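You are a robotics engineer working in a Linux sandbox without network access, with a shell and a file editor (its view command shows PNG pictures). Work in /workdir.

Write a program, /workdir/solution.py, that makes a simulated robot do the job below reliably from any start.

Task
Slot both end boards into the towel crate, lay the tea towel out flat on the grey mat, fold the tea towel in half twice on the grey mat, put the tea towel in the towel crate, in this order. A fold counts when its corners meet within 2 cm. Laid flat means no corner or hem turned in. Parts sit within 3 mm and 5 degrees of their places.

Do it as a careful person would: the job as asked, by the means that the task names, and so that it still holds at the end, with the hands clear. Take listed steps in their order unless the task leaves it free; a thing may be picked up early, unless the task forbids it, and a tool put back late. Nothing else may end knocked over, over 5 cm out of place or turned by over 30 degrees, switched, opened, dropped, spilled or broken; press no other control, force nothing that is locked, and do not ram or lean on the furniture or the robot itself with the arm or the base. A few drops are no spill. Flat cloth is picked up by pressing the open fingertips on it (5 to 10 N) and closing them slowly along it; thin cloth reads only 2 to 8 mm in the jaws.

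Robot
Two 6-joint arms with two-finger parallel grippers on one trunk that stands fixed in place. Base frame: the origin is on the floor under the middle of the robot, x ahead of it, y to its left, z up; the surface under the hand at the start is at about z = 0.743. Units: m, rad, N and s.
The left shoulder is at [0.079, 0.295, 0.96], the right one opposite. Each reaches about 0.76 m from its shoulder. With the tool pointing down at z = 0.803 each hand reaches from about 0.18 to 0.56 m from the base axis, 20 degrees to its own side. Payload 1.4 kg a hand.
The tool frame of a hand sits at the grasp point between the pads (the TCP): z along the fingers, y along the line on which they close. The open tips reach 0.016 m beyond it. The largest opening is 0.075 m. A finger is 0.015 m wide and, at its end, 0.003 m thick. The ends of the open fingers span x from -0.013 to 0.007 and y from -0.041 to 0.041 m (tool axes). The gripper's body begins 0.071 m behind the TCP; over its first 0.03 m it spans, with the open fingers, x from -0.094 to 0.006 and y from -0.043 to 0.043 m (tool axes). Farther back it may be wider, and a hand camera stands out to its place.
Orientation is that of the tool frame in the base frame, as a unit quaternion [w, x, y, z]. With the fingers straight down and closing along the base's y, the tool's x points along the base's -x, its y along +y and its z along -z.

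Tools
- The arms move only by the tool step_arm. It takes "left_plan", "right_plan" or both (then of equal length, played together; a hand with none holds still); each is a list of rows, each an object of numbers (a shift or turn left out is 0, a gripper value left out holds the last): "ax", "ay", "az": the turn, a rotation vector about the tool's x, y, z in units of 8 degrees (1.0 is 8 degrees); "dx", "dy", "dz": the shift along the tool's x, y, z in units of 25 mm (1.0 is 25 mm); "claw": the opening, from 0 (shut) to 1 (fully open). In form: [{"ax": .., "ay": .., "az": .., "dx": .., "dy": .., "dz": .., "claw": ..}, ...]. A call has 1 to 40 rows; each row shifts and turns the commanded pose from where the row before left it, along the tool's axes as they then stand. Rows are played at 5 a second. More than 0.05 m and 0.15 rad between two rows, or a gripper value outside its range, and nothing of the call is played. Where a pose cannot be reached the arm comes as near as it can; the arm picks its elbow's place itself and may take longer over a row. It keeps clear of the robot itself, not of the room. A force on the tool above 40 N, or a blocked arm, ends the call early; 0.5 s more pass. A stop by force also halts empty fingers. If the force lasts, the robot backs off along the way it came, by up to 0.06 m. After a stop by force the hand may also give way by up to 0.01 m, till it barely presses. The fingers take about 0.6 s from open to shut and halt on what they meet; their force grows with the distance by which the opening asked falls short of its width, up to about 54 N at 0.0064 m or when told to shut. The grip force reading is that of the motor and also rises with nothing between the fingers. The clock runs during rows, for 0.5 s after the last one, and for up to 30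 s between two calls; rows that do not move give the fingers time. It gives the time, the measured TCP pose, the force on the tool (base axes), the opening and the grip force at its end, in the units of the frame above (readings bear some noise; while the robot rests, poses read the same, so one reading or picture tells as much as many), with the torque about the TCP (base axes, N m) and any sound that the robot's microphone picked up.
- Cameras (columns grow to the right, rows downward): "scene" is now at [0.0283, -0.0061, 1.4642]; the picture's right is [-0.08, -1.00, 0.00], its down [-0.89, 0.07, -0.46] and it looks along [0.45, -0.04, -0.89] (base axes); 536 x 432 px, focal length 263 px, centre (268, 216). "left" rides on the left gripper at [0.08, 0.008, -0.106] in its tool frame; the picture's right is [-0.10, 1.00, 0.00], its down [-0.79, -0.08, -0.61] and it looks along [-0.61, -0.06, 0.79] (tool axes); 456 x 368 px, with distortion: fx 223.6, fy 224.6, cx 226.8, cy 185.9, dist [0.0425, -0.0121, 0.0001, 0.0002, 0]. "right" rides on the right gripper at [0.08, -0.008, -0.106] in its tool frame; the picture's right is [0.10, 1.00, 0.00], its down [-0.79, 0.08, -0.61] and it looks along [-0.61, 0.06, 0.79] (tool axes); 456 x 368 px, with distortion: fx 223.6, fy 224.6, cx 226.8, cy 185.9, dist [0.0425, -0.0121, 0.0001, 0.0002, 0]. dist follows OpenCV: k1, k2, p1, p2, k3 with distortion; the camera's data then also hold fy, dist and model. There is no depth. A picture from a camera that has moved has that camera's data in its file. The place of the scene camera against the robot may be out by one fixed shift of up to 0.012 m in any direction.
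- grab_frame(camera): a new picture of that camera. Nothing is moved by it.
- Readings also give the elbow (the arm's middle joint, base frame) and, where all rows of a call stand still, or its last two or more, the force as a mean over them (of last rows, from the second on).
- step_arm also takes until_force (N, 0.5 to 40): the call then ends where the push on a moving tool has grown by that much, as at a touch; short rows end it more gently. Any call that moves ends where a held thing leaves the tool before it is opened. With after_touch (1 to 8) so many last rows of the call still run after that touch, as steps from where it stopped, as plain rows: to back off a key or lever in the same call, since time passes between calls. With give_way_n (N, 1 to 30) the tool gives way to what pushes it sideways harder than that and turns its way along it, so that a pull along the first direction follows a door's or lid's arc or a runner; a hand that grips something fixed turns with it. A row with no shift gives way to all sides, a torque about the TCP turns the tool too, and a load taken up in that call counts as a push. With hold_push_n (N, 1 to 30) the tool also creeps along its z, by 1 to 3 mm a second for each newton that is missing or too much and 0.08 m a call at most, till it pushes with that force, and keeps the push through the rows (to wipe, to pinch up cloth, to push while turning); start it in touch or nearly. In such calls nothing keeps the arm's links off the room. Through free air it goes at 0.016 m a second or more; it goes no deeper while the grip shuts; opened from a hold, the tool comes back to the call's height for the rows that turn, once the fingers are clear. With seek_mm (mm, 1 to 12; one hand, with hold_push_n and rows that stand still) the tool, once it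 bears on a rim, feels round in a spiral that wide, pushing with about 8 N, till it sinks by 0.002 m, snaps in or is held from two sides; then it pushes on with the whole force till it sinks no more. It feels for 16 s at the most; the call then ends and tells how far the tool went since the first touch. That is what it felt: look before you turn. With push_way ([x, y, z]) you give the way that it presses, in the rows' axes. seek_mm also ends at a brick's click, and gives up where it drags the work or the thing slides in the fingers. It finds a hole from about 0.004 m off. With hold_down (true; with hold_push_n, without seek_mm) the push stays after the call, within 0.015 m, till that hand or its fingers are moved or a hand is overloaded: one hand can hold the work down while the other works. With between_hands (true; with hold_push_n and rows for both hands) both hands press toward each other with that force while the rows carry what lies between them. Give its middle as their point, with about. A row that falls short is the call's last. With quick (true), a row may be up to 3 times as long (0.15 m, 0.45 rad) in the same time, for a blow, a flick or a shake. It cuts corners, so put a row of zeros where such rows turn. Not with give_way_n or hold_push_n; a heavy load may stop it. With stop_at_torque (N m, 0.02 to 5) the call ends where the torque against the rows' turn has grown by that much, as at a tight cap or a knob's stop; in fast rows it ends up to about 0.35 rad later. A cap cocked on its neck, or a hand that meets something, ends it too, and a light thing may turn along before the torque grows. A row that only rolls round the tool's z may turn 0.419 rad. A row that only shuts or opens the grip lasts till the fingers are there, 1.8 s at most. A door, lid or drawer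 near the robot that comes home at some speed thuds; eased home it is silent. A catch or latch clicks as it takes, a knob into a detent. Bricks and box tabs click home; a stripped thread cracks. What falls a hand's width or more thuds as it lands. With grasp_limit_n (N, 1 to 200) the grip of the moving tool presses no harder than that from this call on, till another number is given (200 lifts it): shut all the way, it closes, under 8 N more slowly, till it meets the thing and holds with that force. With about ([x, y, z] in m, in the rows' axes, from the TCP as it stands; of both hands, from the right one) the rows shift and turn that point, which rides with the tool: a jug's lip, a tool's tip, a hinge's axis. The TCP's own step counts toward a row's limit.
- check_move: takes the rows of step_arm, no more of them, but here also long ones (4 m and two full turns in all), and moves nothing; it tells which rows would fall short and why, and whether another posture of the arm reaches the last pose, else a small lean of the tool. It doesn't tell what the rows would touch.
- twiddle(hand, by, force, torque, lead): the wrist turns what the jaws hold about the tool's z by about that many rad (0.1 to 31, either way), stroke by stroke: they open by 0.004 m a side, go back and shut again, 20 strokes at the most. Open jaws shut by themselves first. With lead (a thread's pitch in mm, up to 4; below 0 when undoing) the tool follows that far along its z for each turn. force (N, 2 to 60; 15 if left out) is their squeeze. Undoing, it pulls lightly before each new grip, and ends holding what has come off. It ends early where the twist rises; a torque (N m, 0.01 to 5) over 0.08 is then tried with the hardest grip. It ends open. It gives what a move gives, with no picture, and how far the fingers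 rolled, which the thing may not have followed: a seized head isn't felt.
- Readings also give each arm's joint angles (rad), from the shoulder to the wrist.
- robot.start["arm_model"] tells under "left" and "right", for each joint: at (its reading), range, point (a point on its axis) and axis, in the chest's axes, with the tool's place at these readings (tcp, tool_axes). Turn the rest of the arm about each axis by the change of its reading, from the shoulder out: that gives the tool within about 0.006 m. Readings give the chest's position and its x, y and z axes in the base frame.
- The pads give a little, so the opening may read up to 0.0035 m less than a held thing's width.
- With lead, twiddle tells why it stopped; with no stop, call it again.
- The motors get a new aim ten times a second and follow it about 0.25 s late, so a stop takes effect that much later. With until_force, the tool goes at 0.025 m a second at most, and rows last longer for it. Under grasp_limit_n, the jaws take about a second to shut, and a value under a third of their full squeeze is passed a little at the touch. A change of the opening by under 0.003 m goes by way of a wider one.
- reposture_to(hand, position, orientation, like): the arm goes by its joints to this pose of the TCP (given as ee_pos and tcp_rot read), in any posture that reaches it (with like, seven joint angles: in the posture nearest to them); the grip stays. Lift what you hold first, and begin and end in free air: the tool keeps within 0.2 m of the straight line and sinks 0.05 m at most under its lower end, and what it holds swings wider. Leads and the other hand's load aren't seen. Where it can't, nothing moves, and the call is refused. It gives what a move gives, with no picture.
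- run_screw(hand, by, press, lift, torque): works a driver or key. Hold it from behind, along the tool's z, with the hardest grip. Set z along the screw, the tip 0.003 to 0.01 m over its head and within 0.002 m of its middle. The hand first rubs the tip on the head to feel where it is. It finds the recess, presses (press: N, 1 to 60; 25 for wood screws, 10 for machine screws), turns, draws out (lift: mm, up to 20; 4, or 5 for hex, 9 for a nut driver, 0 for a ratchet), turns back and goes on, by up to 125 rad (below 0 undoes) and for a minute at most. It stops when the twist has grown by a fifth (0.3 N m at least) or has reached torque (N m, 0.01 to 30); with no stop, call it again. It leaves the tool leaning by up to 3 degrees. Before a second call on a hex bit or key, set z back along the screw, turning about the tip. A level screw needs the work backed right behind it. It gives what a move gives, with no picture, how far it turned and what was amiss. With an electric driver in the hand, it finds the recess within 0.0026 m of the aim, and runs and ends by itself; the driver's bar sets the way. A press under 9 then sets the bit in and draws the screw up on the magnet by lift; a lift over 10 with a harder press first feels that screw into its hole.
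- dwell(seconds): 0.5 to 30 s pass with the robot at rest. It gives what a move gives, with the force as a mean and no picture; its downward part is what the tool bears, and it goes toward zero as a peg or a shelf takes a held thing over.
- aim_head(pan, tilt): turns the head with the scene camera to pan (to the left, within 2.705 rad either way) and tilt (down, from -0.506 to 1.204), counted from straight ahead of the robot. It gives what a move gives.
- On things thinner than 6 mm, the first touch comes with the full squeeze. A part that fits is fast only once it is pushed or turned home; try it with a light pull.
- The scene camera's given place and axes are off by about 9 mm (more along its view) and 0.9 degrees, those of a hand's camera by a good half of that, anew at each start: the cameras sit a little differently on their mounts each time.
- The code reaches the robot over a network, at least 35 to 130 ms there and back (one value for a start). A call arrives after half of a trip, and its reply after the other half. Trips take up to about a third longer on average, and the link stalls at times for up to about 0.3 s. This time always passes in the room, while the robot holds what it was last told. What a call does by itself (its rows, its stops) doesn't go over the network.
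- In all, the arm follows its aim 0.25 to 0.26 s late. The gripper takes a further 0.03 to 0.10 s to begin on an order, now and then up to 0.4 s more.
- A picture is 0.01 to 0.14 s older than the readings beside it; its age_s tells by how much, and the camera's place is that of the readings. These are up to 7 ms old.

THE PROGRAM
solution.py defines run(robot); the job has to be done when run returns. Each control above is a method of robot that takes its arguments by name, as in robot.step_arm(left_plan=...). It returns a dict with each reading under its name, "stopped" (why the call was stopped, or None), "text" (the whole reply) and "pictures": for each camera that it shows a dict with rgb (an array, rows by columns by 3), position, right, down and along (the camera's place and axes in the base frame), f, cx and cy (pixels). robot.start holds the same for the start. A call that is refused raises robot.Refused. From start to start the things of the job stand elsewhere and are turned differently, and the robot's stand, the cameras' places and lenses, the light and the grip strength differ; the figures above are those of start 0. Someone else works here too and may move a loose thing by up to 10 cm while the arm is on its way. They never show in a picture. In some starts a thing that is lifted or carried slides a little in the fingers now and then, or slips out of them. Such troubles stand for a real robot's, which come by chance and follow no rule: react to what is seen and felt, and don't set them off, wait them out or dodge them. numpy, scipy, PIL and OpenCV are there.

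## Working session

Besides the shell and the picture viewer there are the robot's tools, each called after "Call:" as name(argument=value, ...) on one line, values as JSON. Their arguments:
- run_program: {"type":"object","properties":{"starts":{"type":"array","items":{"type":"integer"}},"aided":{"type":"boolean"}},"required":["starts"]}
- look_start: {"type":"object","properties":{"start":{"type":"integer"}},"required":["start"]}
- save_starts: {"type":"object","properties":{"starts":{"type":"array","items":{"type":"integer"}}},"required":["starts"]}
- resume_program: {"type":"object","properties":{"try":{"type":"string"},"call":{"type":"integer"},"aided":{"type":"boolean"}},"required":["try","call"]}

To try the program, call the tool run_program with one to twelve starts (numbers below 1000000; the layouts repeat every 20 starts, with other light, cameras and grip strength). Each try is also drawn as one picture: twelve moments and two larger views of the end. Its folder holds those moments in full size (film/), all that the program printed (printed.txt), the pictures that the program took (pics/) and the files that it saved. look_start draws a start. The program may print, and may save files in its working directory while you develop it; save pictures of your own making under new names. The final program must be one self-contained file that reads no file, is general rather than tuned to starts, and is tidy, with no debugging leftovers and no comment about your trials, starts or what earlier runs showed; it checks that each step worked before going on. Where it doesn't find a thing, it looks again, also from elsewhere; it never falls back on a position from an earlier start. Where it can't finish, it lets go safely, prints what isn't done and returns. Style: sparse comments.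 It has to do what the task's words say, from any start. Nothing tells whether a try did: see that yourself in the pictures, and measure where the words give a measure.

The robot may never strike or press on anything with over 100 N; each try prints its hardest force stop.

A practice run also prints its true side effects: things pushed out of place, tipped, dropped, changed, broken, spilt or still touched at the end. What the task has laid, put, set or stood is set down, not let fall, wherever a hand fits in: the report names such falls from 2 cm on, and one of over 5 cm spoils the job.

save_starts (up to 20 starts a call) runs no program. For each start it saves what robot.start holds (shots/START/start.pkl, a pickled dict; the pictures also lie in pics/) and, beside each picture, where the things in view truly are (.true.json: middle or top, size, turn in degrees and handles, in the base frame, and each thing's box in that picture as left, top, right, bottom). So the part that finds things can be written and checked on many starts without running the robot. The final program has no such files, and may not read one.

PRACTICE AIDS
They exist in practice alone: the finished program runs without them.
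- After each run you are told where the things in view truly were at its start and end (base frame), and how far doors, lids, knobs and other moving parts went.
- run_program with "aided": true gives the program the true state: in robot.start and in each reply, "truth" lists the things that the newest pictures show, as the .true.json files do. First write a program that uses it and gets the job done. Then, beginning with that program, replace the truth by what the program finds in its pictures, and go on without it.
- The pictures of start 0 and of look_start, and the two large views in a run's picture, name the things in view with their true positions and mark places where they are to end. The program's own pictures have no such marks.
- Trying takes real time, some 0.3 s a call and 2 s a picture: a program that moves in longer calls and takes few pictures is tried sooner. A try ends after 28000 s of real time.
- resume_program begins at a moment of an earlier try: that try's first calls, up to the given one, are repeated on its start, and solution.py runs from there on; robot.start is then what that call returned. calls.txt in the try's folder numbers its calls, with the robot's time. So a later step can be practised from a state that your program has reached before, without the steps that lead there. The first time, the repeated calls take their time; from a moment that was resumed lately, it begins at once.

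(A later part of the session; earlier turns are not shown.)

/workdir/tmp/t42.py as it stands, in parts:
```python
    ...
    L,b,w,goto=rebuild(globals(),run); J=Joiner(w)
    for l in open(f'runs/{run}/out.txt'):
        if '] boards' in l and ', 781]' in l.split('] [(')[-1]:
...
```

```bash
cd /workdir && cat src/g_spread.py src/h_fold.py src/z_dev.py tmp/x5.py
```

```text
# ---------------------------------------------------------------- laying the towel out

SKEW = -0.2


def corner_holds(corner, width, along=None):
    """Holds that pinch a corner along either hem or between them, the cheaper the nearer to a given way."""
    holds = []
    for side in (-1, 0, 1):
        inward = level(heading(corner.inward) + side * np.pi / 4)
        aside = level(heading(corner.inward) - side * np.pi / 4) * (V['inset'] if side else 0.003)
        cost = 0.0 if along is None else 5 * (1 - inward @ along)
        holds.append(Hold(corner.point + inward * (V['margin'] + width) + aside, inward, width, corner, cost))
    return holds


def rough_holds(outline, rim_point):
    """Wide holds just inside a point of the rim, or on a corner there."""
    near = outline.points[np.linalg.norm(outline.points - rim_point, axis=1) < 0.06]
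    mark = Corner(rim_point, unit(near.mean(0) - rim_point), 0.0)
    ways = [level(heading(mark.inward) + turned) for turned in np.arange(-2, 2) * np.pi / 4]
    holds = [Hold(rim_point + (0.024 + 0.01 * way @ mark.inward) * mark.inward + 0.03 * way, way, 0.06, mark, 1.3 - 0.3 * way @ mark.inward)
             for way in ways]
    for corner in outline.corners:
        if corner.quality > 0.4 and norm(corner.point - rim_point) < 0.04:
            holds += corner_holds(corner, V['width'])
    return holds


class Spreader:
    """Opens the towel by hanging it from ever better holds and drawing it over the mat."""

    def __init__(self, hands):
        self.hands, self.world, self.body = hands, hands.world, hands.body
        self.middle = self.world.frames["mat"][:3, 3] + (0, 0.005, 0)
        self.chance = np.random.default_rng(0)
        self.toward = False

    def take_anywhere(self, outline):
        centre = outline.points.mean(0)
        best = None, np.inf
        for angle in np.arange(8) * np.pi / 4:
            point = outline.rim[(outline.rim @ level(angle)).argmax()]
            hand = HANDS[int(point[1] < 0)]
            holds, cost = self.hands.choose({hand: rough_holds(outline, point)})
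            cost += 3 * abs(norm((point - self.body.arms[hand].base)[:2]) - 0.4) - 10 * norm(point - centre) + self.chance.random()
            best = min(best, (holds, cost), key=lambda option: option[1])
        if best[0] is None:
            raise Failed("the towel is out of reach")
        self.hands.pinch(best[0])
        return next(iter(best[0]))

    def take_outmost(self, hand, outline, points, angle):
        """Pinches the towel at that of these points which lies farthest toward a heading, or near it."""
        for turned in (0, 0.5, -0.5, 1, -1):
            holds, _ = self.hands.choose({hand: rough_holds(outline, points[(points @ level(angle + turned)).argmax()])})
            if holds:
                return self.hands.pinch(holds)
            points = outline.rim
        raise Failed("the towel is out of reach")

    def trail(self, hand):
        """Hangs the towel from one hand and draws it over the mat; the other hand takes the corner that trails."""
        hands, side, y = self.hands, SIDE[hand], self.middle[1]
        start = hands.tip(hand)
        hands.carry({hand: [at(start, max(start[2], 0.9)), (0.46, start[1], 1.13), (0.5, y + side * 0.1, 1.23), (0.5, y - side * 0.03, 1.2)]},
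                    {hand: downward(-side * 0.7)}, 0.22)
        hands.carry({hand: [(0.5, y - side * 0.03, 1.14), (0.46, y + side * 0.12, 1.02), (0.42, y + side * 0.27, 0.92),
                            (0.41, y + side * 0.38, 0.9)]}, {hand: downward()}, 0.15)
        for _ in range(3):
            outline, tip = hands.outline(), hands.tip(hand)
            tail = outline.rim[(outline.rim[:, 1] * side).argmin()]
            short = side * (y - tail[1])
            if short < 0.0 or abs(tip[1]) > 0.5:
                break
            hands.carry({hand: [tip + (0, side * (short + 0.04), 0)]}, {hand: downward()}, 0.12)
        self.take_outmost(OTHER[hand], outline, outline.rim, -side * np.pi / 2)

    def hang(self):
        """Lifts the towel between both hands and draws it taut; returns its span."""
        hands, body = self.hands, self.body
        half = max(hands.span() / 2 - 0.003, 0.08)
        hands.swing({hand: np.array([0.46, self.middle[1] + SIDE[hand] * half, 1.1]) for hand in HANDS}, dict.fromkeys(HANDS, downward()))
        span = hands.tauten()
        if V['shake'] and span > 0.28:
            dev_look(self.world, 'unshaken')
            steps = ([(0, 0.07, 0), (0, 0.07, 0), (0, 0.005, 0), (0, 0.005, 0)] * 3 if V['shake'] == 1
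                     else [(0, 0.04, 0), *[(0.06, 0.04, 0.03), (0, 0.04, 0), (-0.06, 0.04, -0.03)] * 3, (0, 0.04, 0), (0, 0.04, 0)]) + [(0, 0, 0)] * 2
            body.step({hand: [(hands.eased(hand, shifted(body.aim(hand), (x, -SIDE[hand] * y, z))), None) for x, y, z in steps] for hand in HANDS}, quick=True)
            span = hands.tauten()
            dev_look(self.world, 'shaken')
        return span

    def drape(self, x, y):
        """Lays the towel that hangs from both hands over the mat, so that they end at x."""
        half = min(self.hands.span(), 0.46) / 2
        goals = {hand: Hold((x, y + SIDE[hand] * half), level(0), 0) for hand in HANDS}
        for goal in goals.values():
            goal.rotation = downward()
        toward = x < self.middle[0]
        self.hands.lay(goals, skimming(level(np.pi * toward), TOWEL[1] - 0.03, 0.08 if toward else x - 0.51))

    def take_neighbour(self, hand):
        """Lets go, and pinches the corner at the end of the long hem that runs from the other hand."""
        hands = self.hands
        released, held = (at(hands.tip(which), CLOTH_Z) for which in (hand, OTHER[hand]))
        hands.let_go([hand])
        self.body.park([hand])
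        outline = hands.outline()
        corners = [corner.point for corner in outline.corners
                   if corner.quality > 0.3 and corner.point[0] > released[0] + 0.1 and norm(corner.point - held) > 0.31]
        note('neighbours', [(mm(c.point), round(c.quality, 2), round(norm(c.point - held), 2)) for c in outline.corners])
        self.take_outmost(hand, outline, np.array(corners) if corners else outline.rim, 0.46 * SIDE[hand])

    def open_up(self, outline):
        """From any heap to a towel that lies about open."""
        hands, hand = self.hands, self.take_anywhere(outline)
        for _ in range(4):
            self.trail(hand)
            if self.hang() > 0.36:
                self.drape(0.3, self.middle[1] + 0.03)
                self.take_neighbour(hand)
                if 0.3 < self.hang() < TOWEL[0] + 0.012:
                    self.drape(0.59, self.middle[1])
                    hands.let_go(HANDS)
                    self.toward = False
                    return
                hand = OTHER[hand]
            self.body.jaws({hand: OPENING})
            self.body.park([hand])
            hand = OTHER[hand]
        raise Failed("the towel does not come open")

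    def hem_holds(self, sheet, hem):
        """The best holds of both hands on the ends of a hem, and their cost."""
        options = []
        for left, right in (hem, hem[::-1]):
            along = unit(right.point - left.point)
            ends = {"left": (left, unit(along + V['kind'] * 9 * left.inward)), "right": (right, unit(-along + V['kind'] * 9 * right.inward))}
            if along[1] < 0.3:
                options.append(self.hands.choose({hand: corner_holds(corner, V['width'], way) if corner.quality > 0.2
                                                  else rough_holds(sheet.outline, corner.point) for hand, (corner, way) in ends.items()}))
        return min(options, key=lambda option: option[1])

    def relay(self, sheet):
        """Takes a long hem by its corners and lays the towel down anew, the same face up."""
        hands, options = self.hands, []
        for hem in sheet.sides[::2]:
            holds, cost = self.hem_holds(sheet, hem)
            if holds:
                left, right = (holds[hand].mark.point for hand in HANDS)
                toward = np.cross(left - right, UP) @ (sheet.centre - left) > 0
                options.append((0.3 * cost - min(corner.quality for corner in hem) + 1.2 * (toward == self.toward) + 0.3 * self.chance.random(), toward, holds))
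        if not options:
            return self.open_up(sheet.outline)
        _, toward, holds = min(options, key=lambda option: option[0])
        note('relay', toward)
        hands.pinch(holds)
        hands.rise(HANDS, 0.025)
        self.toward, way, span = toward, level(SKEW + np.pi * toward), hands.tauten(0.006)
        goals = conveying(holds, self.middle + ((-0.015, 0, 0) if toward else (-0.025, 0.014, 0)) + way * 0.15, np.pi / 2 + SKEW, span + V['rtaut'])
        goals = hands.choose({hand: [goal] for hand, goal in goals.items()})[0] or goals
        hands.lay(goals, skimming(way, TOWEL[1] - 0.015, (0.14 if toward else 0.05) + V['rskim'], fall=V['fall']))
        hands.unpinch(goals)

    def put_down(self):
        """Lays whatever is held on the mat and lets go."""
        hands = self.hands
        held = [hand for hand in HANDS if hands.holds(hand)]
        if len(held) == 1 and hands.tip(held[0])[2] > 0.8:
            hand = held[0]
            self.body.park([OTHER[hand]])
            line = np.linspace((0.45, self.middle[1] - SIDE[hand] * 0.05, 1.05), (0.36, self.middle[1] + SIDE[hand] * 0.17, 0.77), 4)
            hands.carry({hand: line}, {hand: downward()})
        elif held and hands.tip(held[0])[2] > 0.8:
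            self.drape(0.32, self.middle[1])
        if held:
            hands.let_go(held)


# ---------------------------------------------------------------- folding and stowing

def on_side(sheet, side, share=0.5):
    """The point of the rim at that share of a side."""
    a, b = (corner.point for corner in side)
    inward = np.cross(UP, unit(b - a))
    return sheet.outline.edge(a + share * (b - a), inward * np.sign(inward @ (sheet.centre - a)))


class Folder:
    """Folds the towel lengthwise, turns one end of the strip over onto the other and stows the bundle."""

    def __init__(self, hands):
        self.hands, self.world, self.body = hands, hands.world, hands.body

    def fold(self, sheet):
        """Lifts the open towel by its middle line, so that its halves hang together, and lays it down."""
        hands, way = self.hands, -level(V['slant'])
        marks = sorted((on_side(sheet, side) for side in sheet.sides[1::2]), key=lambda mark: -mark.point[1])
        holds = hands.chosen({hand: [Hold(mark.point + V['rim'] * mark.inward, np.cross(UP, mark.inward), V['crease'], mark, even=True)]
                              for hand, mark in zip(HANDS, marks)})
        hands.pinch(holds)
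        hands.rise(HANDS, 0.025)
        middle = self.world.frames["mat"][:3, 3] + way * 0.125 + (0, 0.012, 0)
        goals = conveying(holds, middle, heading(way) - np.pi / 2, hands.tauten(0.005) + V['taut'])
        hands.lay(goals, laying(way, (0.3, 0.16), (0.28, 0.145), (0.13, 0.11), (0.03, 0.025), (0.0, 0.018)))
        hands.leave_crease(goals, way, V['sweep'])

    def fold_again(self, sheet):
        """Brings one end of the strip onto the other."""
        hands, body = self.hands, self.body
        start, end = sorted((on_side(sheet, sorted(side, key=lambda corner: corner.point[0]), V['lead']) for side in sheet.sides[1::2]),
                            key=lambda mark: mark.point[1])
        hold = hands.chosen({"right": [Scoop(start, 2)]})["right"]
        hands.scoop("right", hold)
        hold.goal = at(end.point + end.inward * (V['scoop'] - V['held']), MAT_Z)
        height = V['apex'] * norm(hold.goal - hold.point) / 2
        line = [hold.point + share * (hold.goal - hold.point) + UP * (0.02 + height * (1 - abs(2 * share - 1))) for share in np.linspace(0.125, 1, 15)]
        hands.carry({"right": line}, {"right": hold.rotation}, 0.09)
        note('goal', mm(hold.goal), mm(hands.tip('right')), round(np.degrees(np.arccos(-body.tool('right')[2, 2]))))
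        hands.unroll({"right": hold}, 0.008)

    def stow(self, sheet):
        """Hangs the bundle from its crease and draws it over the far board, which brushes its open end back, into the crate."""
        hands, crate = self.hands, self.world.frames["crate"]
        crease = min((on_side(sheet, side) for side in sheet.sides[1::2]), key=lambda mark: mark.point[1])
        hold, depth = hands.chosen({"right": [Scoop(crease, V['layers'])]})["right"], TOWEL[0] / 2 - 0.055
        hands.scoop("right", hold)
        way = -crate[:3, 0] * np.sign(crate[0, 0])
        goal = Hold((0, 0), -way, hold.width)
        goal.point, goal.rotation = at(crate[:3, 3] + way * 0.105, TABLE_Z + PLANK), downward(heading(way) + np.pi / 2)
        hands.swing({"right": hold.point + UP * (depth + 0.1) + hold.inward * depth / 3}, {"right": hold.rotation}, 0.12)
        hands.swing({"right": at(crate[:3, 3], MAT_Z + depth + 0.13)}, {"right": goal.rotation}, 0.15)
        stops = ([(0.32, 0.28), (0.31, 0.22), (0.24, 0.2), (0.13, 0.11)] if V['over'] else [(0.215, depth + 0.1), (0.225, depth + 0.025), (0.21, depth), (0.12, depth - 0.035)])
        hands.lay({"right": goal}, laying(way, *stops, (0.02, 0.03), (0, 0.02)))
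        hands.leave_crease({"right": goal}, way, 0, 0.004)

import pickle as _pickle, time as _time, traceback as _tb
class _Spy:
    def __init__(s, robot):
        s.r=robot; s.start=robot.start; s.Refused=robot.Refused; s.log=[('start',{},robot.start)]; s.n=0; s.time=0; s.truth=robot.start.get('truth')
        if 'arm_model' not in s.start: s.start['arm_model']=_ARM_MODEL
    def __getattr__(s, name):
        def call(**kw):
            out=getattr(s.r,name)(**kw); s.n+=1
            s.log.append((name,kw,{k:v for k,v in out.items() if k!='text' or out['stopped'] or 'sound' in out['text'] or len(kw)>2}))
            s.time=out.get('time',s.time)
            if 'truth' in out: s.truth=out['truth']
            return out
        return call
_run=run
import builtins as _bi
_LINES=[]
def print(*a):
    _LINES.append(' '.join(str(x) for x in a))
def note(*a):
    print(f'[{SPY.n} {SPY.time:.0f}s]',*[np.round(np.asarray(x,float),4).tolist() if isinstance(x,(np.ndarray,float,np.floating)) else x for x in a])
def run(robot):
    global SPY
    SPY=_Spy(robot); t=_time.time(); c=_time.process_time()
    try: _run(SPY)
    except Exception: print('CRASH',_tb.format_exc()[-600:])
    _pickle.dump(SPY.log,open('log.pkl','wb'))
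    _pickle.dump(_CAL,open('cals.pkl','wb'))
    open('out.txt','w').write('\n'.join(_LINES)+'\n')
    for l in _LINES:
        if l.startswith(('CRASH','Not done','Done','!')): _bi.print(l)
    _bi.print('wall',round(_time.time()-t),'cpu',round(_time.process_time()-c))
def mm(a): return np.int32(np.round(np.array(a)*1000)).tolist()
def true_frame(w):
    m=w.frames['mat']; h=heading(m[:3,0]); return m@pose([0,0,0],turn(UP*(wrap(h,np.pi/2)-h)))@pose([-.445,.07,-.74])
def towel_truth(w):
    for n,kw,o in SPY.log[::-1]:
        for t in o.get('truth',[]):
            if t['name']=='tea towel': return apply(true_frame(w),t['own_corners']),t['lies_open']
    return np.zeros((4,3)),0
def seed(): return int(abs(SPY.start['pictures']['scene']['rgb'].astype(int).sum()))
_CAL={}
def _keep(name):
    f=getattr(World,name)
    def g(w,*a,**k):
        v=f(w,*a,**k)
        _CAL[SPY.n]=dict(pose=v.pose,frames=dict(w.frames),head=w.head,mount=dict(w.mount),command=dict(w.body.command),drift={h:(d.values,d.doubt) for h,d in w.body.drift.items()})
        return v
    setattr(World,name,g)
_keep('overview'); _keep('peek')
def restore(w,c):
    A=np.array
    w.frames={k:A(v) for k,v in c['frames'].items()}; w.head=A(c['head']); w.mount={k:A(v) for k,v in c['mount'].items()}
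    for h,(v,d) in c['drift'].items(): D=w.body.drift[h]; D.values=A(v); D.doubt=A(d); D.settled=True; w.body.command[h]=A(c['command'][h])
def truth_of(name):
    return [(mm(t.get('centre',t.get('top'))),t.get('yaw'),t.get('tilt')) for t in SPY.truth or [] if t['name']==name]
def nearest_corner(w,p):
    d=np.linalg.norm((towel_truth(w)[0]-p)[:,:2],axis=1); return 'c%d:%d'%(d.argmin(),1000*d.min())
def dev_look(w,t,cam='scene'):
    w.overview() if cam=='scene' else w.peek(cam) if cam else None
    c,o=towel_truth(w); note(t,mm(c),o)

def run(robot):
    b=Body(robot); w=World(b); w.survey(); w.calibrate(); J=Joiner(w)
    rng=np.random.default_rng(seed()); pick=lambda *a:float(rng.choice(a))
    for _ in range(10):
        try:
            if J.advance(): print('! BOARDS DONE',round(SPY.time)); break
        except Failed as e:
            note('failed',e)
            try: J.put_down()
            except Failed as e: note('failed again',e); b.jaws({h:.075 for h in HANDS}); J.hand=None
    H=Hands(w); S=Spreader(H); F=Folder(H)
    T=lambda:towel_truth(w)[0]
    def sheet(t):
        b.park(); sh=Sheet(H.outline()); c,o=towel_truth(w); u=unit(sh.corners[1].point-sh.corners[0].point); v=np.cross(UP,u); m=c.mean(0)-sh.centre
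        D=np.linalg.norm(c[:,None]-c,axis=2); sh.gaps=D[0,1],D[2,3],D.max()
        note(t,'%.2f'%sh.share,o,[round(k.quality,1) for k in sh.corners],mm(sh.lengths.T.ravel()),mm((c-c.mean(0))@np.array([u*np.sign(u@m),v*np.sign(v@m),UP]).T),'gaps',mm(sh.gaps)); return sh
    def fix(sh,hand,top,others,ground):
        c=T(); H.inspect({hand:c[top]+.025*unit(sh.centre-c[top])},.19+.04*(ground>.75)); shift=at(c[others].mean(0)-c[top],0)
        if .007<norm(shift)<.045:
            k=min(sh.corners,key=lambda k:norm(k.point-c[top]))
            H.stroke(hand,Corner(at(c[top],MAT_Z),k.inward,1),shift,ground); H.inspect({hand:c[top]+.025*unit(sh.centre-c[top])},.19+.04*(ground>.75)); note('moved',mm(T()-c))
    relays=0; stop=SPY.time+560
    while SPY.time<stop:
        try:
            sh=sheet('look')
            V.update(kind=pick(0,0,1),press=pick(4,8),fall=pick(.04,.055),rskim=pick(0,.035),rtaut=pick(-.005,.008),over=pick(0,1),layers=pick(2.5,4),hover=pick(.002,.0026),sweep=pick(.015,.03))
            if sh.share>.95 and sh.square>.1 or relays>3 and sh.share>.93:
                note('VAR',{k:V[k] for k in('over','layers','hover','sweep')}); relays=0
                c=T(); L,R=sorted(([0,1],[2,3]),key=lambda p:-c[p[0],1]); (lb,lt),(rb,rt)=(sorted(p,key=lambda i:c[i,0]) for p in (L,R))
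                F.fold(sh); sh=sheet('FOLD1')
                fix(sh,'left',lt,[lb],.746); fix(sh,'right',rt,[rb],.746); sh=sheet('FIX1')
                if max(sh.gaps[:2])>.035: continue
                F.fold_again(sh); sh=sheet('FOLD2')
                fix(sh,'left',rb,[lb,lt,rt],.749); sh=sheet('FIX2')
                if sh.gaps[2]>.05: continue
                F.stow(sh); sh=sheet('STOWED')
                fix(sh,'right',rb,[lb,lt,rt],.754); sh=sheet('FIX3'); print('! END',mm(sh.gaps[2]))
            elif sh.share>.62 or sh.lengths.max()>.4 and sh.square>.1:
                note('VAR',{k:V[k] for k in('kind','press','fall','rskim','rtaut')}); relays+=1; S.relay(sh)
            else: S.open_up(sh.outline)
        except Failed as e:
            note('failed',e)
            try: S.put_down()
            except Failed as e: note('failed again',e); b.jaws({h:.05 for h in HANDS})
    b.park(); w.overview()
```

```bash
cd /workdir && grep -H -n "failed\|CRASH" runs/040_*/out.txt | cut -c1-200 | sed 's/runs\/040_//; s/\/out.txt//' ; ls runs/040_start13
```

```text
start10:54:[118 213s] failed the right hand holds no cloth
start10:55:[119 217s] failed again stopped in row 17 (right hand): the force on the tool passed its limit at 40 N (the readings are from after the stop); the commanded pose is now the
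start10:60:[136 255s] failed the left hand holds no cloth
start10:65:[152 292s] failed the left hand holds no cloth
start10:70:[168 328s] failed the left hand holds no cloth
start10:75:[184 366s] failed the left hand holds no cloth
start10:80:[200 402s] failed the left hand holds no cloth
start10:85:[216 439s] failed the left hand holds no cloth
start10:90:[232 476s] failed the left hand holds no cloth
start10:95:[248 514s] failed the left hand holds no cloth
start10:100:[264 550s] failed the left hand holds no cloth
start10:105:[280 586s] failed the left hand holds no cloth
start10:110:[296 624s] failed the left hand holds no cloth
start10:115:[312 662s] failed the left hand holds no cloth
start10:120:[328 698s] failed the left hand holds no cloth
start10:125:[344 735s] failed the left hand holds no cloth
start10:130:[360 771s] failed the left hand holds no cloth
start11:8:[30 44s] failed stopped in row 6 (left hand): the held thing left the tool; the commanded pose is now the measured one
start11:58:[121 210s] failed stopped in row 6 (right hand): the held thing left the tool; the commanded pose is now the measured one
start11:96:[234 451s] failed the towel does not come open
start11:147:[433 866s] failed the left hand cannot reach [0.81 0.04 1.08]
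start12:74:[143 239s] failed the left hand holds no cloth
start12:75:[144 242s] failed again stopped in row 11 (left hand): the arm was blocked; the commanded pose is now the measured one
start12:78:[152 262s] failed right hand out of reach, approached as far as the arm can: row 6 (row 6: the arm can't take that pose from this posture; short by 0.032 m and 0.035 rad)
start12:82:[171 308s] failed the towel is no longer where it was seen
start12:85:[185 354s] failed stopped in row 24 (left hand): the force on the tool passed its limit at 40 N (the readings are from after the stop); the commanded pose is now the measur
start12:115:[291 571s] failed the left hand cannot reach [0.81 0.04 1.07]
start13:14:[44 75s] failed stopped in row 10 (right hand): the held thing left the tool; the commanded pose is now the measured one
start13:80:[207 391s] failed the left hand holds no cloth
start13:82:[213 405s] failed the towel is no longer where it was seen
start13:83:CRASH , line 2007, in run
start14:8:[29 44s] failed the left hand has missed the first board
start14:14:[37 62s] failed the left hand has missed the second board
start14:19:[41 75s] failed the second board is not where it was expected
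start14:24:[45 87s] failed the second board is not where it was expected
start14:29:[49 99s] failed the second board is not where it was expected
start14:34:[53 111s] failed the second board is not where it was expected
start14:39:[57 123s] failed the second board is not where it was expected
start14:44:[61 136s] failed the second board is not where it was expected
start14:49:[65 148s] failed the second board is not where it was expected
start14:54:[69 160s] failed the second board is not where it was expected
start14:69:[142 328s] failed the towel does not come open
start14:84:[197 435s] failed the left hand cannot reach [0.81 0.05 1.08]
start14:89:[206 454s] failed the left hand holds no cloth
start15:53:[121 202s] failed the first board is not where it was expected
start15:159:[335 483s] failed the towel is out of reach
start15:162:[349 518s] failed the towel is no longer where it was seen
start15:165:[362 553s] failed the towel is out of reach
start15:168:[374 582s] failed the towel is out of reach
start15:171:[386 613s] failed the towel is out of reach
start15:174:[398 642s] failed the towel is out of reach
start15:177:[412 674s] failed the towel is out of reach
start15:189:[466 790s] failed the towel is no longer where it was seen
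start15:198:[505 878s] failed stopped in row 10 (right hand): the force on the tool passed its limit at 41 N (the readings are from after the stop); the commanded pose is now the meas
start15:200:[515 898s] failed stopped in row 4 (right hand): the force on the tool passed its limit at 48 N (the readings are from after the stop); the commanded pose is now the measu
start15:203:[525 926s] failed left hand out of reach, approached as far as the arm can: row 22 (row 22: the arm would meet the robot's body; short by 0.012 m and 0.0 rad)
start15:208:[548 986s] failed stopped in row 12 (left hand): the arm was blocked; the commanded pose is now the measured one
start16:98:[203 293s] failed the first board does not find its slots
start16:160:[380 632s] failed the left hand holds no cloth
start16:162:[384 643s] failed the towel is no longer where it was seen
start16:183:[464 807s] failed the left hand holds no cloth
start16:185:[470 819s] failed the towel is no longer where it was seen
start16:186:CRASH , line 2007, in run
start17:14:[44 80s] failed the first board has slipped out of the hand
start17:19:[49 92s] failed the second board is not where it was expected
start17:24:[53 104s] failed the second board is not where it was expected
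start17:29:[57 117s] failed the second board is not where it was expected
start17:34:[61 129s] failed the second board is not where it was expected
start17:39:[65 141s] failed the second board is not where it was expected
start17:44:[69 154s] failed the second board is not where it was expected
start17:49:[73 167s] failed the second board is not where it was expected
start17:54:[77 179s] failed the second board is not where it was expected
start17:115:[276 589s] failed the right hand holds no cloth
start17:117:[280 595s] failed the towel is no longer where it was seen
start17:132:[353 767s] failed the towel does not come open
start17:133:[354 771s] failed again the left hand holds no cloth
start18:44:[114 144s] failed the first board does not find its slots
start18:83:[202 279s] failed stopped in row 9 (right hand): the force on the tool passed its limit at 40 N (the readings are from after the stop); the commanded pose is now the measur
start18:89:[211 304s] failed the first board is not where it was expected
start18:94:[215 319s] failed the first board is not where it was expected
start18:99:[219 333s] failed the first board is not where it was expected
start18:104:[223 348s] failed the first board is not where it was expected
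start18:109:[227 363s] failed the first board is not where it was expected
start18:116:[262 449s] failed the towel is out of reach
start18:126:[305 552s] failed the left hand holds no cloth
start18:128:[311 562s] failed the towel is no longer where it was seen
start18:129:CRASH , line 2007, in run
start19:13:[38 63s] failed the first board is not where it was expected
start19:24:[55 102s] failed the first board is not where it was expected
start19:62:[123 222s] failed the second board is out of reach
start19:93:[186 352s] failed the right hand holds no cloth
start19:94:[187 356s] failed again stopped in row 17 (right hand): the force on the tool passed its limit at 41 N (the readings are from after the stop); the commanded pose is now the
start19:97:[197 376s] failed the towel is no longer where it was seen
start19:100:[203 392s] failed the left hand holds no cloth
start19:103:[212 410s] failed the towel is no longer where it was seen
start19:105:[218 422s] failed stopped in row 7 (left hand): the force on the tool passed its limit at 40 N (the readings are from after the stop); the commanded pose is now the measur
start19:108:[225 443s] failed the left hand holds no cloth
start19:110:[229 451s] failed the towel is no longer where it was seen
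start19:111:CRASH , line 2007, in run
start8:65:[179 339s] failed the towel does not come open
start8:92:[265 514s] failed the left hand cannot reach [0.8  0.01 1.07]
start8:116:[347 679s] failed the towel is out of reach
start8:121:[367 730s] failed the right hand holds no cloth
start9:82:[180 244s] failed the first board does not find its slots
calls.txt
cals.pkl
film
film.png
log.pkl
out.txt
pics
printed.txt
solution.py
```

```bash
cd /workdir && cat allp.sh fp.py cr.py calls.py lib.py replay.py | head -150
```

```text
#!/bin/bash
# allp.sh cols scale run [from [to]]
I=$(awk -v a=${4:-0} -v b=${5:-99999} 'BEGIN{}{print}' /dev/null; python3 -c "
import pickle
L=pickle.load(open('runs/$3/log.pkl','rb'))
print(','.join(str(i) for i,(n,k,o) in enumerate(L) if n=='grab_frame' and ${4:-0}<=i<=${5:-99999}))")
./py cr.py $1 $2 $3:$I
# usage: fp.py cols scale run:i,j,k ... (full pictures with the model drawn in; nearest earlier picture)
from replay import *
load_all(globals()); note=lambda *a:None
ims=[];lab=[]
for a in sys.argv[3:]:
    run,I=a.split(':'); L,b,w,goto=rebuild(globals(),run); C=pickle.load(open(f'runs/{run}/cals.pkl','rb'))
    for i in map(int,I.split(',')):
        while L[i][0]!='grab_frame': i-=1
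        v=goto(i); v.pose=C[i]['pose'] if i in C else v.pose; im=v.rgb.copy(); fr=C[min([k for k in C if k>i] or [max(C)])]['frames']
        for box in w.boxes:
            if box.part in fr and not box.fine:
                for p,q in box.edges():
                    P=apply(fr[box.part],np.linspace(p,q,14)); P=P[apply(inverse(v.pose),P)[:,2]>.03]
                    for x in v.project(P):
                        if abs(x).max()<999: cv2.circle(im,tuple(np.int32(x.round())),0,(255,0,255) if 'board' in box.part else (0,255,0),-1)
        ims.append(cv2.resize(im,(456,368)) if im.shape[1]!=456 else im); lab.append(run.split('start')[1]+':'+str(i))
mont(ims,'tmp/v.png',int(sys.argv[1]),float(sys.argv[2]),lab)
# usage: cr.py cols scale run:i,j,k ...  (cropped montage)
from lib import *
ims=[];lab=[]
for a in sys.argv[3:]:
    run,I=a.split(':'); D={p[0]:p for p in pics(getlog(run))}
    for i in map(int,I.split(',')):
        im=D[i][2]['rgb']; ims.append(im[30:280,60:400] if D[i][1]!='scene' else im[90:340,100:440]); lab.append(run.split('start')[1]+':'+str(i))
mont(ims,'tmp/v.png',int(sys.argv[1]),float(sys.argv[2]),lab)
# usage: calls.py run from to
from lib import *
L=getlog(sys.argv[1])
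for i in range(int(sys.argv[2]),int(sys.argv[3])+1):
    n,kw,o=L[i]
    if n=='grab_frame': print(i,kw['camera']); continue
    H=[h for h in('left','right') if h+'_plan' in kw]
    print(i,o['time'],*[f"{h[0]}{len(kw[h+'_plan'])} {np.int32(np.round(np.array(o[h+'_ee_pos'])*1000)).tolist()} w{o[h+'_grip_width']} g{o[h+'_grip_force']} F{np.int32(o[h+'_wrist_force']).tolist()}" for h in H],(o['stopped'] or '')[:70],[f'{k}:{str(o[k])[:110]}' for k in o if 'reach' in k or 'sound' in k] or '')
import pickle,glob,sys,time,json,cv2
import numpy as np
np.set_printoptions(precision=4,suppress=True,linewidth=170)
from tools import mont
def load_src(g,*names):
    for n in names: exec(compile(open(n).read(),n,'exec'),g)
def getlog(run): return pickle.load(open(f'/workdir/runs/{run}/log.pkl','rb'))
def pics(L):
    out=[];st=L[0][2]
    for i,(n,kw,o) in enumerate(L):
        if 'left_ee_pos' in o: st=o
        for c,p in (o.get('pictures') or {}).items(): out.append((i,c,p,st))
    return out
# goto(i) restores the state at picture i of a run and gives its localised view
from lib import *
SRC=['src/a_core.py','src/b_motion.py','src/c_edges.py','src/d_world.py']
def load_all(g):
    load_src(g,*sorted(glob.glob('src/[a-y]_*.py')))
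    g['note']=lambda *a:print(*a); g['truth_of']=g['nearest_corner']=g['dev_look']=lambda *n:[]
    g['mm']=lambda a:np.int32(np.round(np.array(a)*1000)).tolist()
class Replay:
    class Refused(Exception): pass
    def __init__(s,L): s.L=L; s.n=0; s.start=L[0][2]
    def grab_frame(s,camera): return s.L[s.n][2]
    def aim_head(s,**k): return s.state
def rebuild(g,run):
    L=getlog(run); R=Replay(L)
    if 'arm_model' not in R.start: R.start['arm_model']=pickle.load(open('shots/0/start.pkl','rb'))['arm_model']
    b=g['Body'](R); w=g['World'](b); b.park=lambda *a:None
    try: C=pickle.load(open(f'runs/{run}/cals.pkl','rb'))
    except FileNotFoundError: C={}
    def goto(i,look=True):
        j=i
        while 'left_ee_pos' not in L[j][2]: j-=1
        R.state=b.state=L[j][2]; R.n=i
        if C:
            c=C[max([k for k in C if k<=i] or [min(C)])]
            w.frames=dict(c['frames']); w.head=c['head']; w.mount=c['mount']
            for h,(v,d) in c['drift'].items(): D=b.drift[h]; D.values=v; D.doubt=d; D.settled=True; b.command[h]=c['command'][h]
        if L[i][0]!='grab_frame' or not look: return
        cam=L[i][1]['camera']
        return w.overview() if cam=='scene' else w.peek(cam)
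    return L,b,w,goto
```

```bash
cd /workdir && sed -n 72,83p runs/040_start13/out.txt | cut -c1-260; python3 calls.py 040_start13 195 215; ./allp.sh 4 1.1 040_start13 185 216
```

```text
[185 341s] relay True
[190 354s] pinch {'left': ([313, 2], -68, 0.042, 0.95, 'c1:42', 0.0024), 'right': ([483, -273], 22, 0.06, 0.0, 'c2:51', 0.006)}
[195 358s] taut 0.0126 0.3362
[197 362s] hanging [[805, 57, 831], [771, -2, 1069], [729, -320, 1077], [769, -354, 832]] 0.16
[202 379s] look 0.90 0.86 [0.9, 0.0, 0.6, 0.2] [407, 404, 276, 288] [[191, -117, -3], [210, 134, -2], [-175, 123, 11], [-227, -140, -4]] gaps [252, 269, 516]
[202 379s] VAR {'kind': 1.0, 'press': 4.0, 'fall': 0.055, 'rskim': 0.0, 'rtaut': 0.008}
[202 379s] relay False
[207 391s] pinch {'left': ([538, 36], -159, 0.06, 0.0, 'c0:37', 0.0028), 'right': ([487, -302], 161, 0.042, 0.56, 'c3:38', 0.0025)}
[207 391s] failed the left hand holds no cloth
[211 398s] look 0.22 0.38 [0.0, 0.4, 0.0, 0.0] [301, 288, 89, 71] [[110, 19, 198], [116, -72, -24], [-207, -60, -20], [-19, 113, -153]] gaps [240, 288, 393]
[213 405s] failed the towel is no longer where it was seen
CRASH , line 2007, in run
195 358.1 l1 [308, 5, 810] w0.0024 g22.7 F[-2, 4, 0] r1 [486, -272, 801] w0.0057 g30.6 F[1, 0, 0]  
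196 362.5 l18 [741, 24, 1092] w0.0022 g23.0 F[-8, 2, -1] r18 [721, -315, 1087] w0.0028 g49.9 F[0, 0, -1]  
197 scene
198 368.9 l28 [323, 103, 781] w0.0022 g22.5 F[-4, 1, 1] r28 [303, -225, 778] w0.0028 g50.1 F[0, 2, -1]  
199 372.9 l17 [331, 138, 781] w0.0417 g0.1 F[1, 0, -2] r17 [258, -218, 779] w0.0603 g0.1 F[2, 3, -3]  
200 373.9 l2 [328, 144, 824] w0.0417 g0.1 F[0, 0, -2] r2 [254, -219, 824] w0.0603 g0.0 F[0, 0, -3]  
201 378.8 l21 [198, 577, 968] w0.0417 g0.1 F[0, -2, -2] r21 [190, -553, 973] w0.0603 g0.0 F[-1, 4, -2]  
202 scene
203 384.6 l21 [576, 58, 819] w0.0749 g0.0 F[2, 0, 1] r21 [508, -306, 809] w0.0751 g0.0 F[-1, 0, 1]  
204 left
205 right
206 386.1 l3 [560, 52, 780] w0.06 g0.2 F[12, -3, -2] r3 [508, -304, 781] w0.042 g0.1 F[1, 0, 0]  
207 390.8 l20 [538, 46, 778] w0.0028 g5.5 F[0, 0, -1] r20 [487, -295, 774] w0.0025 g22.4 F[3, 0, 0]  
208 392.1 r2 [486, -294, 775] w0.0446 g0.1 F[0, 0, 0]  
209 393.3 r3 [486, -294, 834] w0.0446 g0.0 F[-1, -1, -2]  
210 398.2 l21 [198, 578, 969] w0.0028 g5.5 F[4, 5, 0] r21 [187, -554, 972] w0.0446 g0.1 F[2, -3, 0]  
211 scene
212 404.9 l16 [422, 498, 810] w0.0751 g0.1 F[0, 0, 1]  
213 left
214 409.0 l16 [198, 578, 968] w0.0751 g0.1 F[-2, -3, -1]  
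215 scene
```

View /workdir/tmp/v.png

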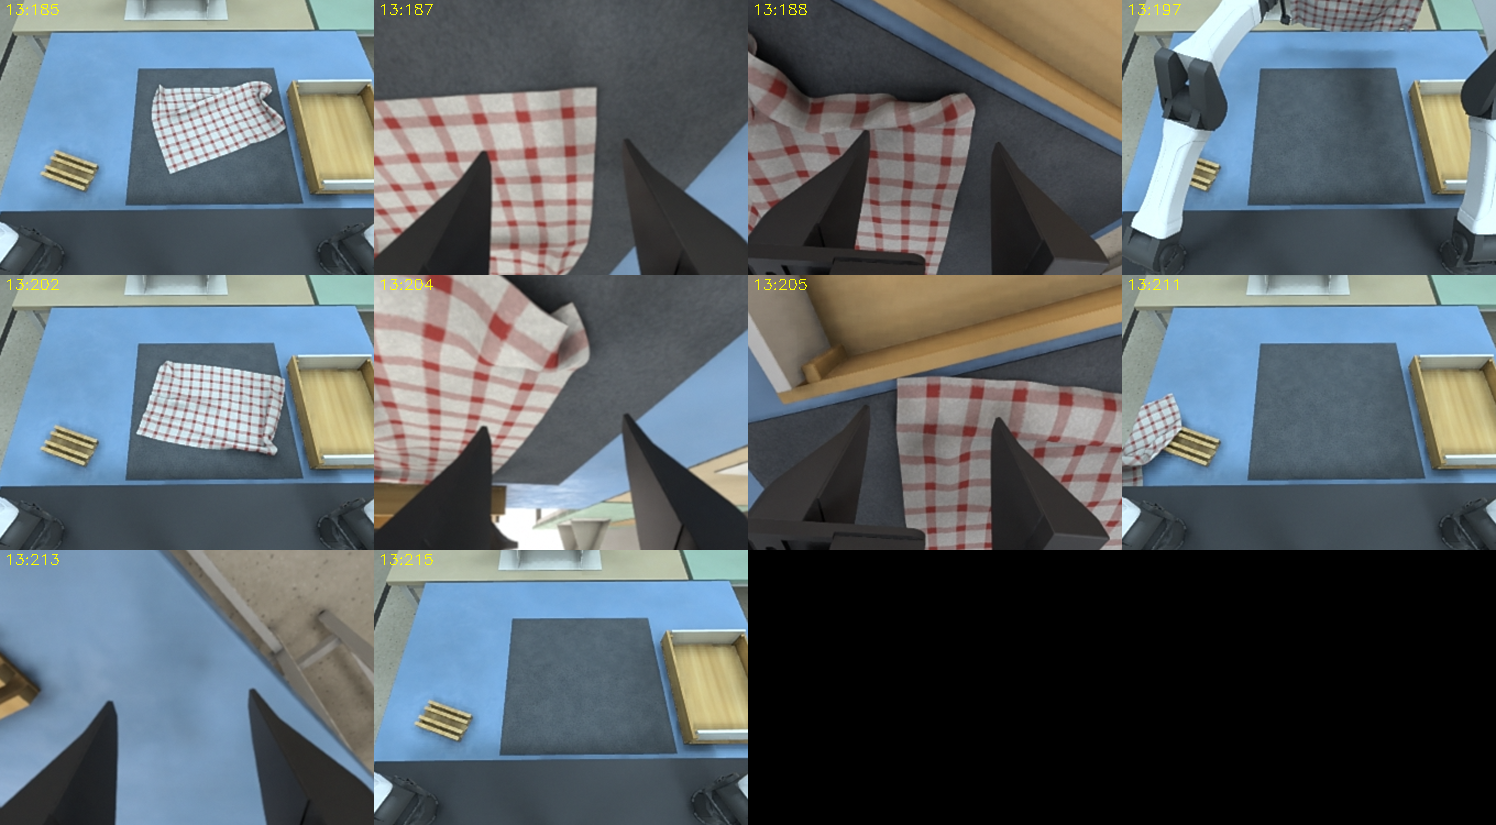

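```bash
cd /workdir && for a in "16 378 384" "16 462 470" "18 303 311" "19 183 190" "10 115 122" "12 140 146" "17 274 280" "14 204 208" "8 365 369" "10 134 138"; do set -- $a; echo "== $1"; python3 calls.py 040_start$1 $2 $3 | cut -c1-220; done
```

```text
== 16
378 left
379 627.5 l3 [346, 146, 786] w0.0419 g0.1 F[0, 1, 1]  
380 632.1 l20 [343, 130, 780] w0.0033 g7.7 F[0, 0, -1]  
381 636.1 l16 [187, 566, 971] w0.0031 g5.2 F[0, -2, -2]  
382 scene
383 643.0 l11 [424, 323, 812] w0.0745 g0.0 F[2, 0, 1]  
384 left
== 16
462 right
463 802.4 l3 [324, 76, 786] w0.0414 g0.1 F[0, 0, 0] r3 [399, -241, 784] w0.06 g0.0 F[1, 0, 2]  
464 807.0 l20 [324, 60, 782] w0.0029 g7.7 F[4, -1, -2] r20 [414, -228, 777] w0.0039 g51.1 F[0, 1, -4]  
465 808.4 r2 [415, -226, 779] w0.0449 g0.0 F[0, 0, 0]  
466 809.6 r3 [416, -228, 839] w0.0449 g0.0 F[3, 1, -3]  
467 813.7 l17 [187, 567, 973] w0.0029 g7.5 F[0, -2, -1] r17 [173, -556, 971] w0.0449 g0.0 F[1, -2, 0]  
468 scene
469 818.7 l11 [464, 374, 812] w0.0753 g0.1 F[0, 0, 1]  
470 left
== 18
303 left
304 547.5 l3 [313, 130, 785] w0.0603 g0.1 F[3, 0, 1]  
305 552.1 l20 [302, 106, 780] w0.0053 g6.9 F[0, 0, -2]  
306 553.3 r2 [291, -224, 778] w0.045 g0.1 F[-1, 0, 0]  
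307 554.5 r3 [291, -224, 835] w0.045 g0.0 F[0, 0, -3]  
308 558.6 l16 [186, 564, 971] w0.0053 g6.5 F[0, 0, 0] r16 [189, -565, 973] w0.045 g0.0 F[0, 0, 0]  
309 scene
310 561.8 l5 [257, 503, 808] w0.0749 g0.1 F[0, 0, 2]  
311 left
== 19
183 346.1 r23 [395, 106, 818] w0.0748 g0.0 F[2, 3, 0]  
184 right
185 347.4 r3 [392, 104, 791] w0.06 g0.0 F[0, 0, 1]  
186 352.1 r20 [389, 127, 779] w0.0047 g7.5 F[-4, -7, 0]  
187 356.0 r25 [482, -122, 969] w0.0034 g51.3 F[0, 1, 0] stopped in row 17 (right hand): the force on the tool passed its limit 
188 357.2 l2 [446, 175, 942] w0.0499 g0.1 F[0, 0, 0] r2 [485, -137, 959] w0.0499 g0.1 F[0, 0, 0]  
189 360.7 l14 [260, 444, 830] w0.0499 g0.1 F[1, 2, 0] r14 [180, -571, 1020] w0.0499 g0.1 F[0, 0, 0]  
190 scene
== 10
115 206.9 r23 [429, 107, 815] w0.0748 g0.1 F[6, 6, 1]  
116 right
117 208.4 r3 [430, 107, 789] w0.0598 g0.2 F[-2, -2, 1]  
118 213.1 r20 [410, 120, 777] w0.0038 g5.9 F[3, 2, -1]  
119 217.0 r24 [500, -144, 976] w0.0024 g56.3 F[-8, 4, -2] stopped in row 17 (right hand): the force on the tool passed its limit 
120 218.6 l2 [456, 168, 937] w0.0499 g0.1 F[-1, 0, 0] r2 [503, -161, 966] w0.0503 g0.0 F[-2, 0, 0]  
121 222.3 l14 [274, 402, 842] w0.0499 g0.0 F[0, 0, 0] r14 [209, -587, 1007] w0.0503 g0.1 F[4, -5, 3]  
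122 scene
== 12
140 right
141 230.7 r3 [410, 116, 794] w0.0599 g0.1 F[-1, 0, 1]  
142 235.3 r20 [400, 137, 783] w0.003 g58.0 F[0, -1, -1]  
143 238.8 l14 [447, 65, 1106] w0.0057 g7.5 F[5, -2, 5] r14 [441, -179, 1118] w0.003 g58.8 F[5, 1, 4]  
144 241.6 l16 [426, 243, 1099] w0.0049 g38.7 F[-2, -3, 1] stopped in row 11 (left hand): the arm was blocked; the commanded pose 
145 243.0 l2 [430, 256, 1081] w0.05 g0.1 F[-1, 0, 0] r2 [432, -41, 1139] w0.0501 g0.1 F[1, 1, -1]  
146 246.3 l13 [192, 570, 988] w0.05 g0.0 F[2, 2, 1] r13 [294, -414, 840] w0.0501 g0.1 F[-2, 1, 1]  
== 17
274 right
275 584.1 r3 [296, -395, 781] w0.0421 g0.0 F[0, 0, 1]  
276 588.8 r20 [307, -394, 776] w0.0025 g6.1 F[0, 0, -1]  
277 591.5 r9 [182, -557, 970] w0.0025 g6.7 F[-2, 6, -2]  
278 scene
279 595.4 r8 [288, -634, 812] w0.0747 g0.0 F[1, -2, 0]  
280 right
== 14
204 right
205 449.2 l3 [590, 97, 780] w0.06 g0.1 F[-9, 2, 1] r3 [572, -221, 775] w0.0416 g0.0 F[1, 0, 0]  
206 453.9 l20 [570, 78, 772] w0.0052 g8.0 F[10, -2, -2] r20 [570, -201, 770] w0.0029 g35.0 F[-3, -1, -1]  
207 455.1 r2 [571, -199, 774] w0.0446 g0.1 F[1, 0, -1]  
208 456.4 r3 [572, -198, 833] w0.0446 g0.0 F[-10, -1, -1]  
== 8
365 722.6 l15 [177, 580, 964] w0.0752 g0.2 F[2, 6, 1]  
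366 725.9 r11 [482, -39, 1216] w0.0047 g8.3 F[7, 3, 8]  
367 730.3 r19 [415, -446, 912] w0.0044 g7.9 F[-8, 3, -2]  
368 732.8 r9 [196, -561, 965] w0.0043 g7.3 F[2, -3, 0]  
369 scene
== 10
134 left
135 250.1 l3 [410, -56, 905] w0.0662 g0.2 F[-2, 2, 1]  
136 255.2 l22 [411, 21, 855] w0.0 g41.5 F[0, -1, 0]  
137 258.5 l13 [276, 405, 844] w0.0 g41.3 F[0, 0, 1]  
138 scene
```

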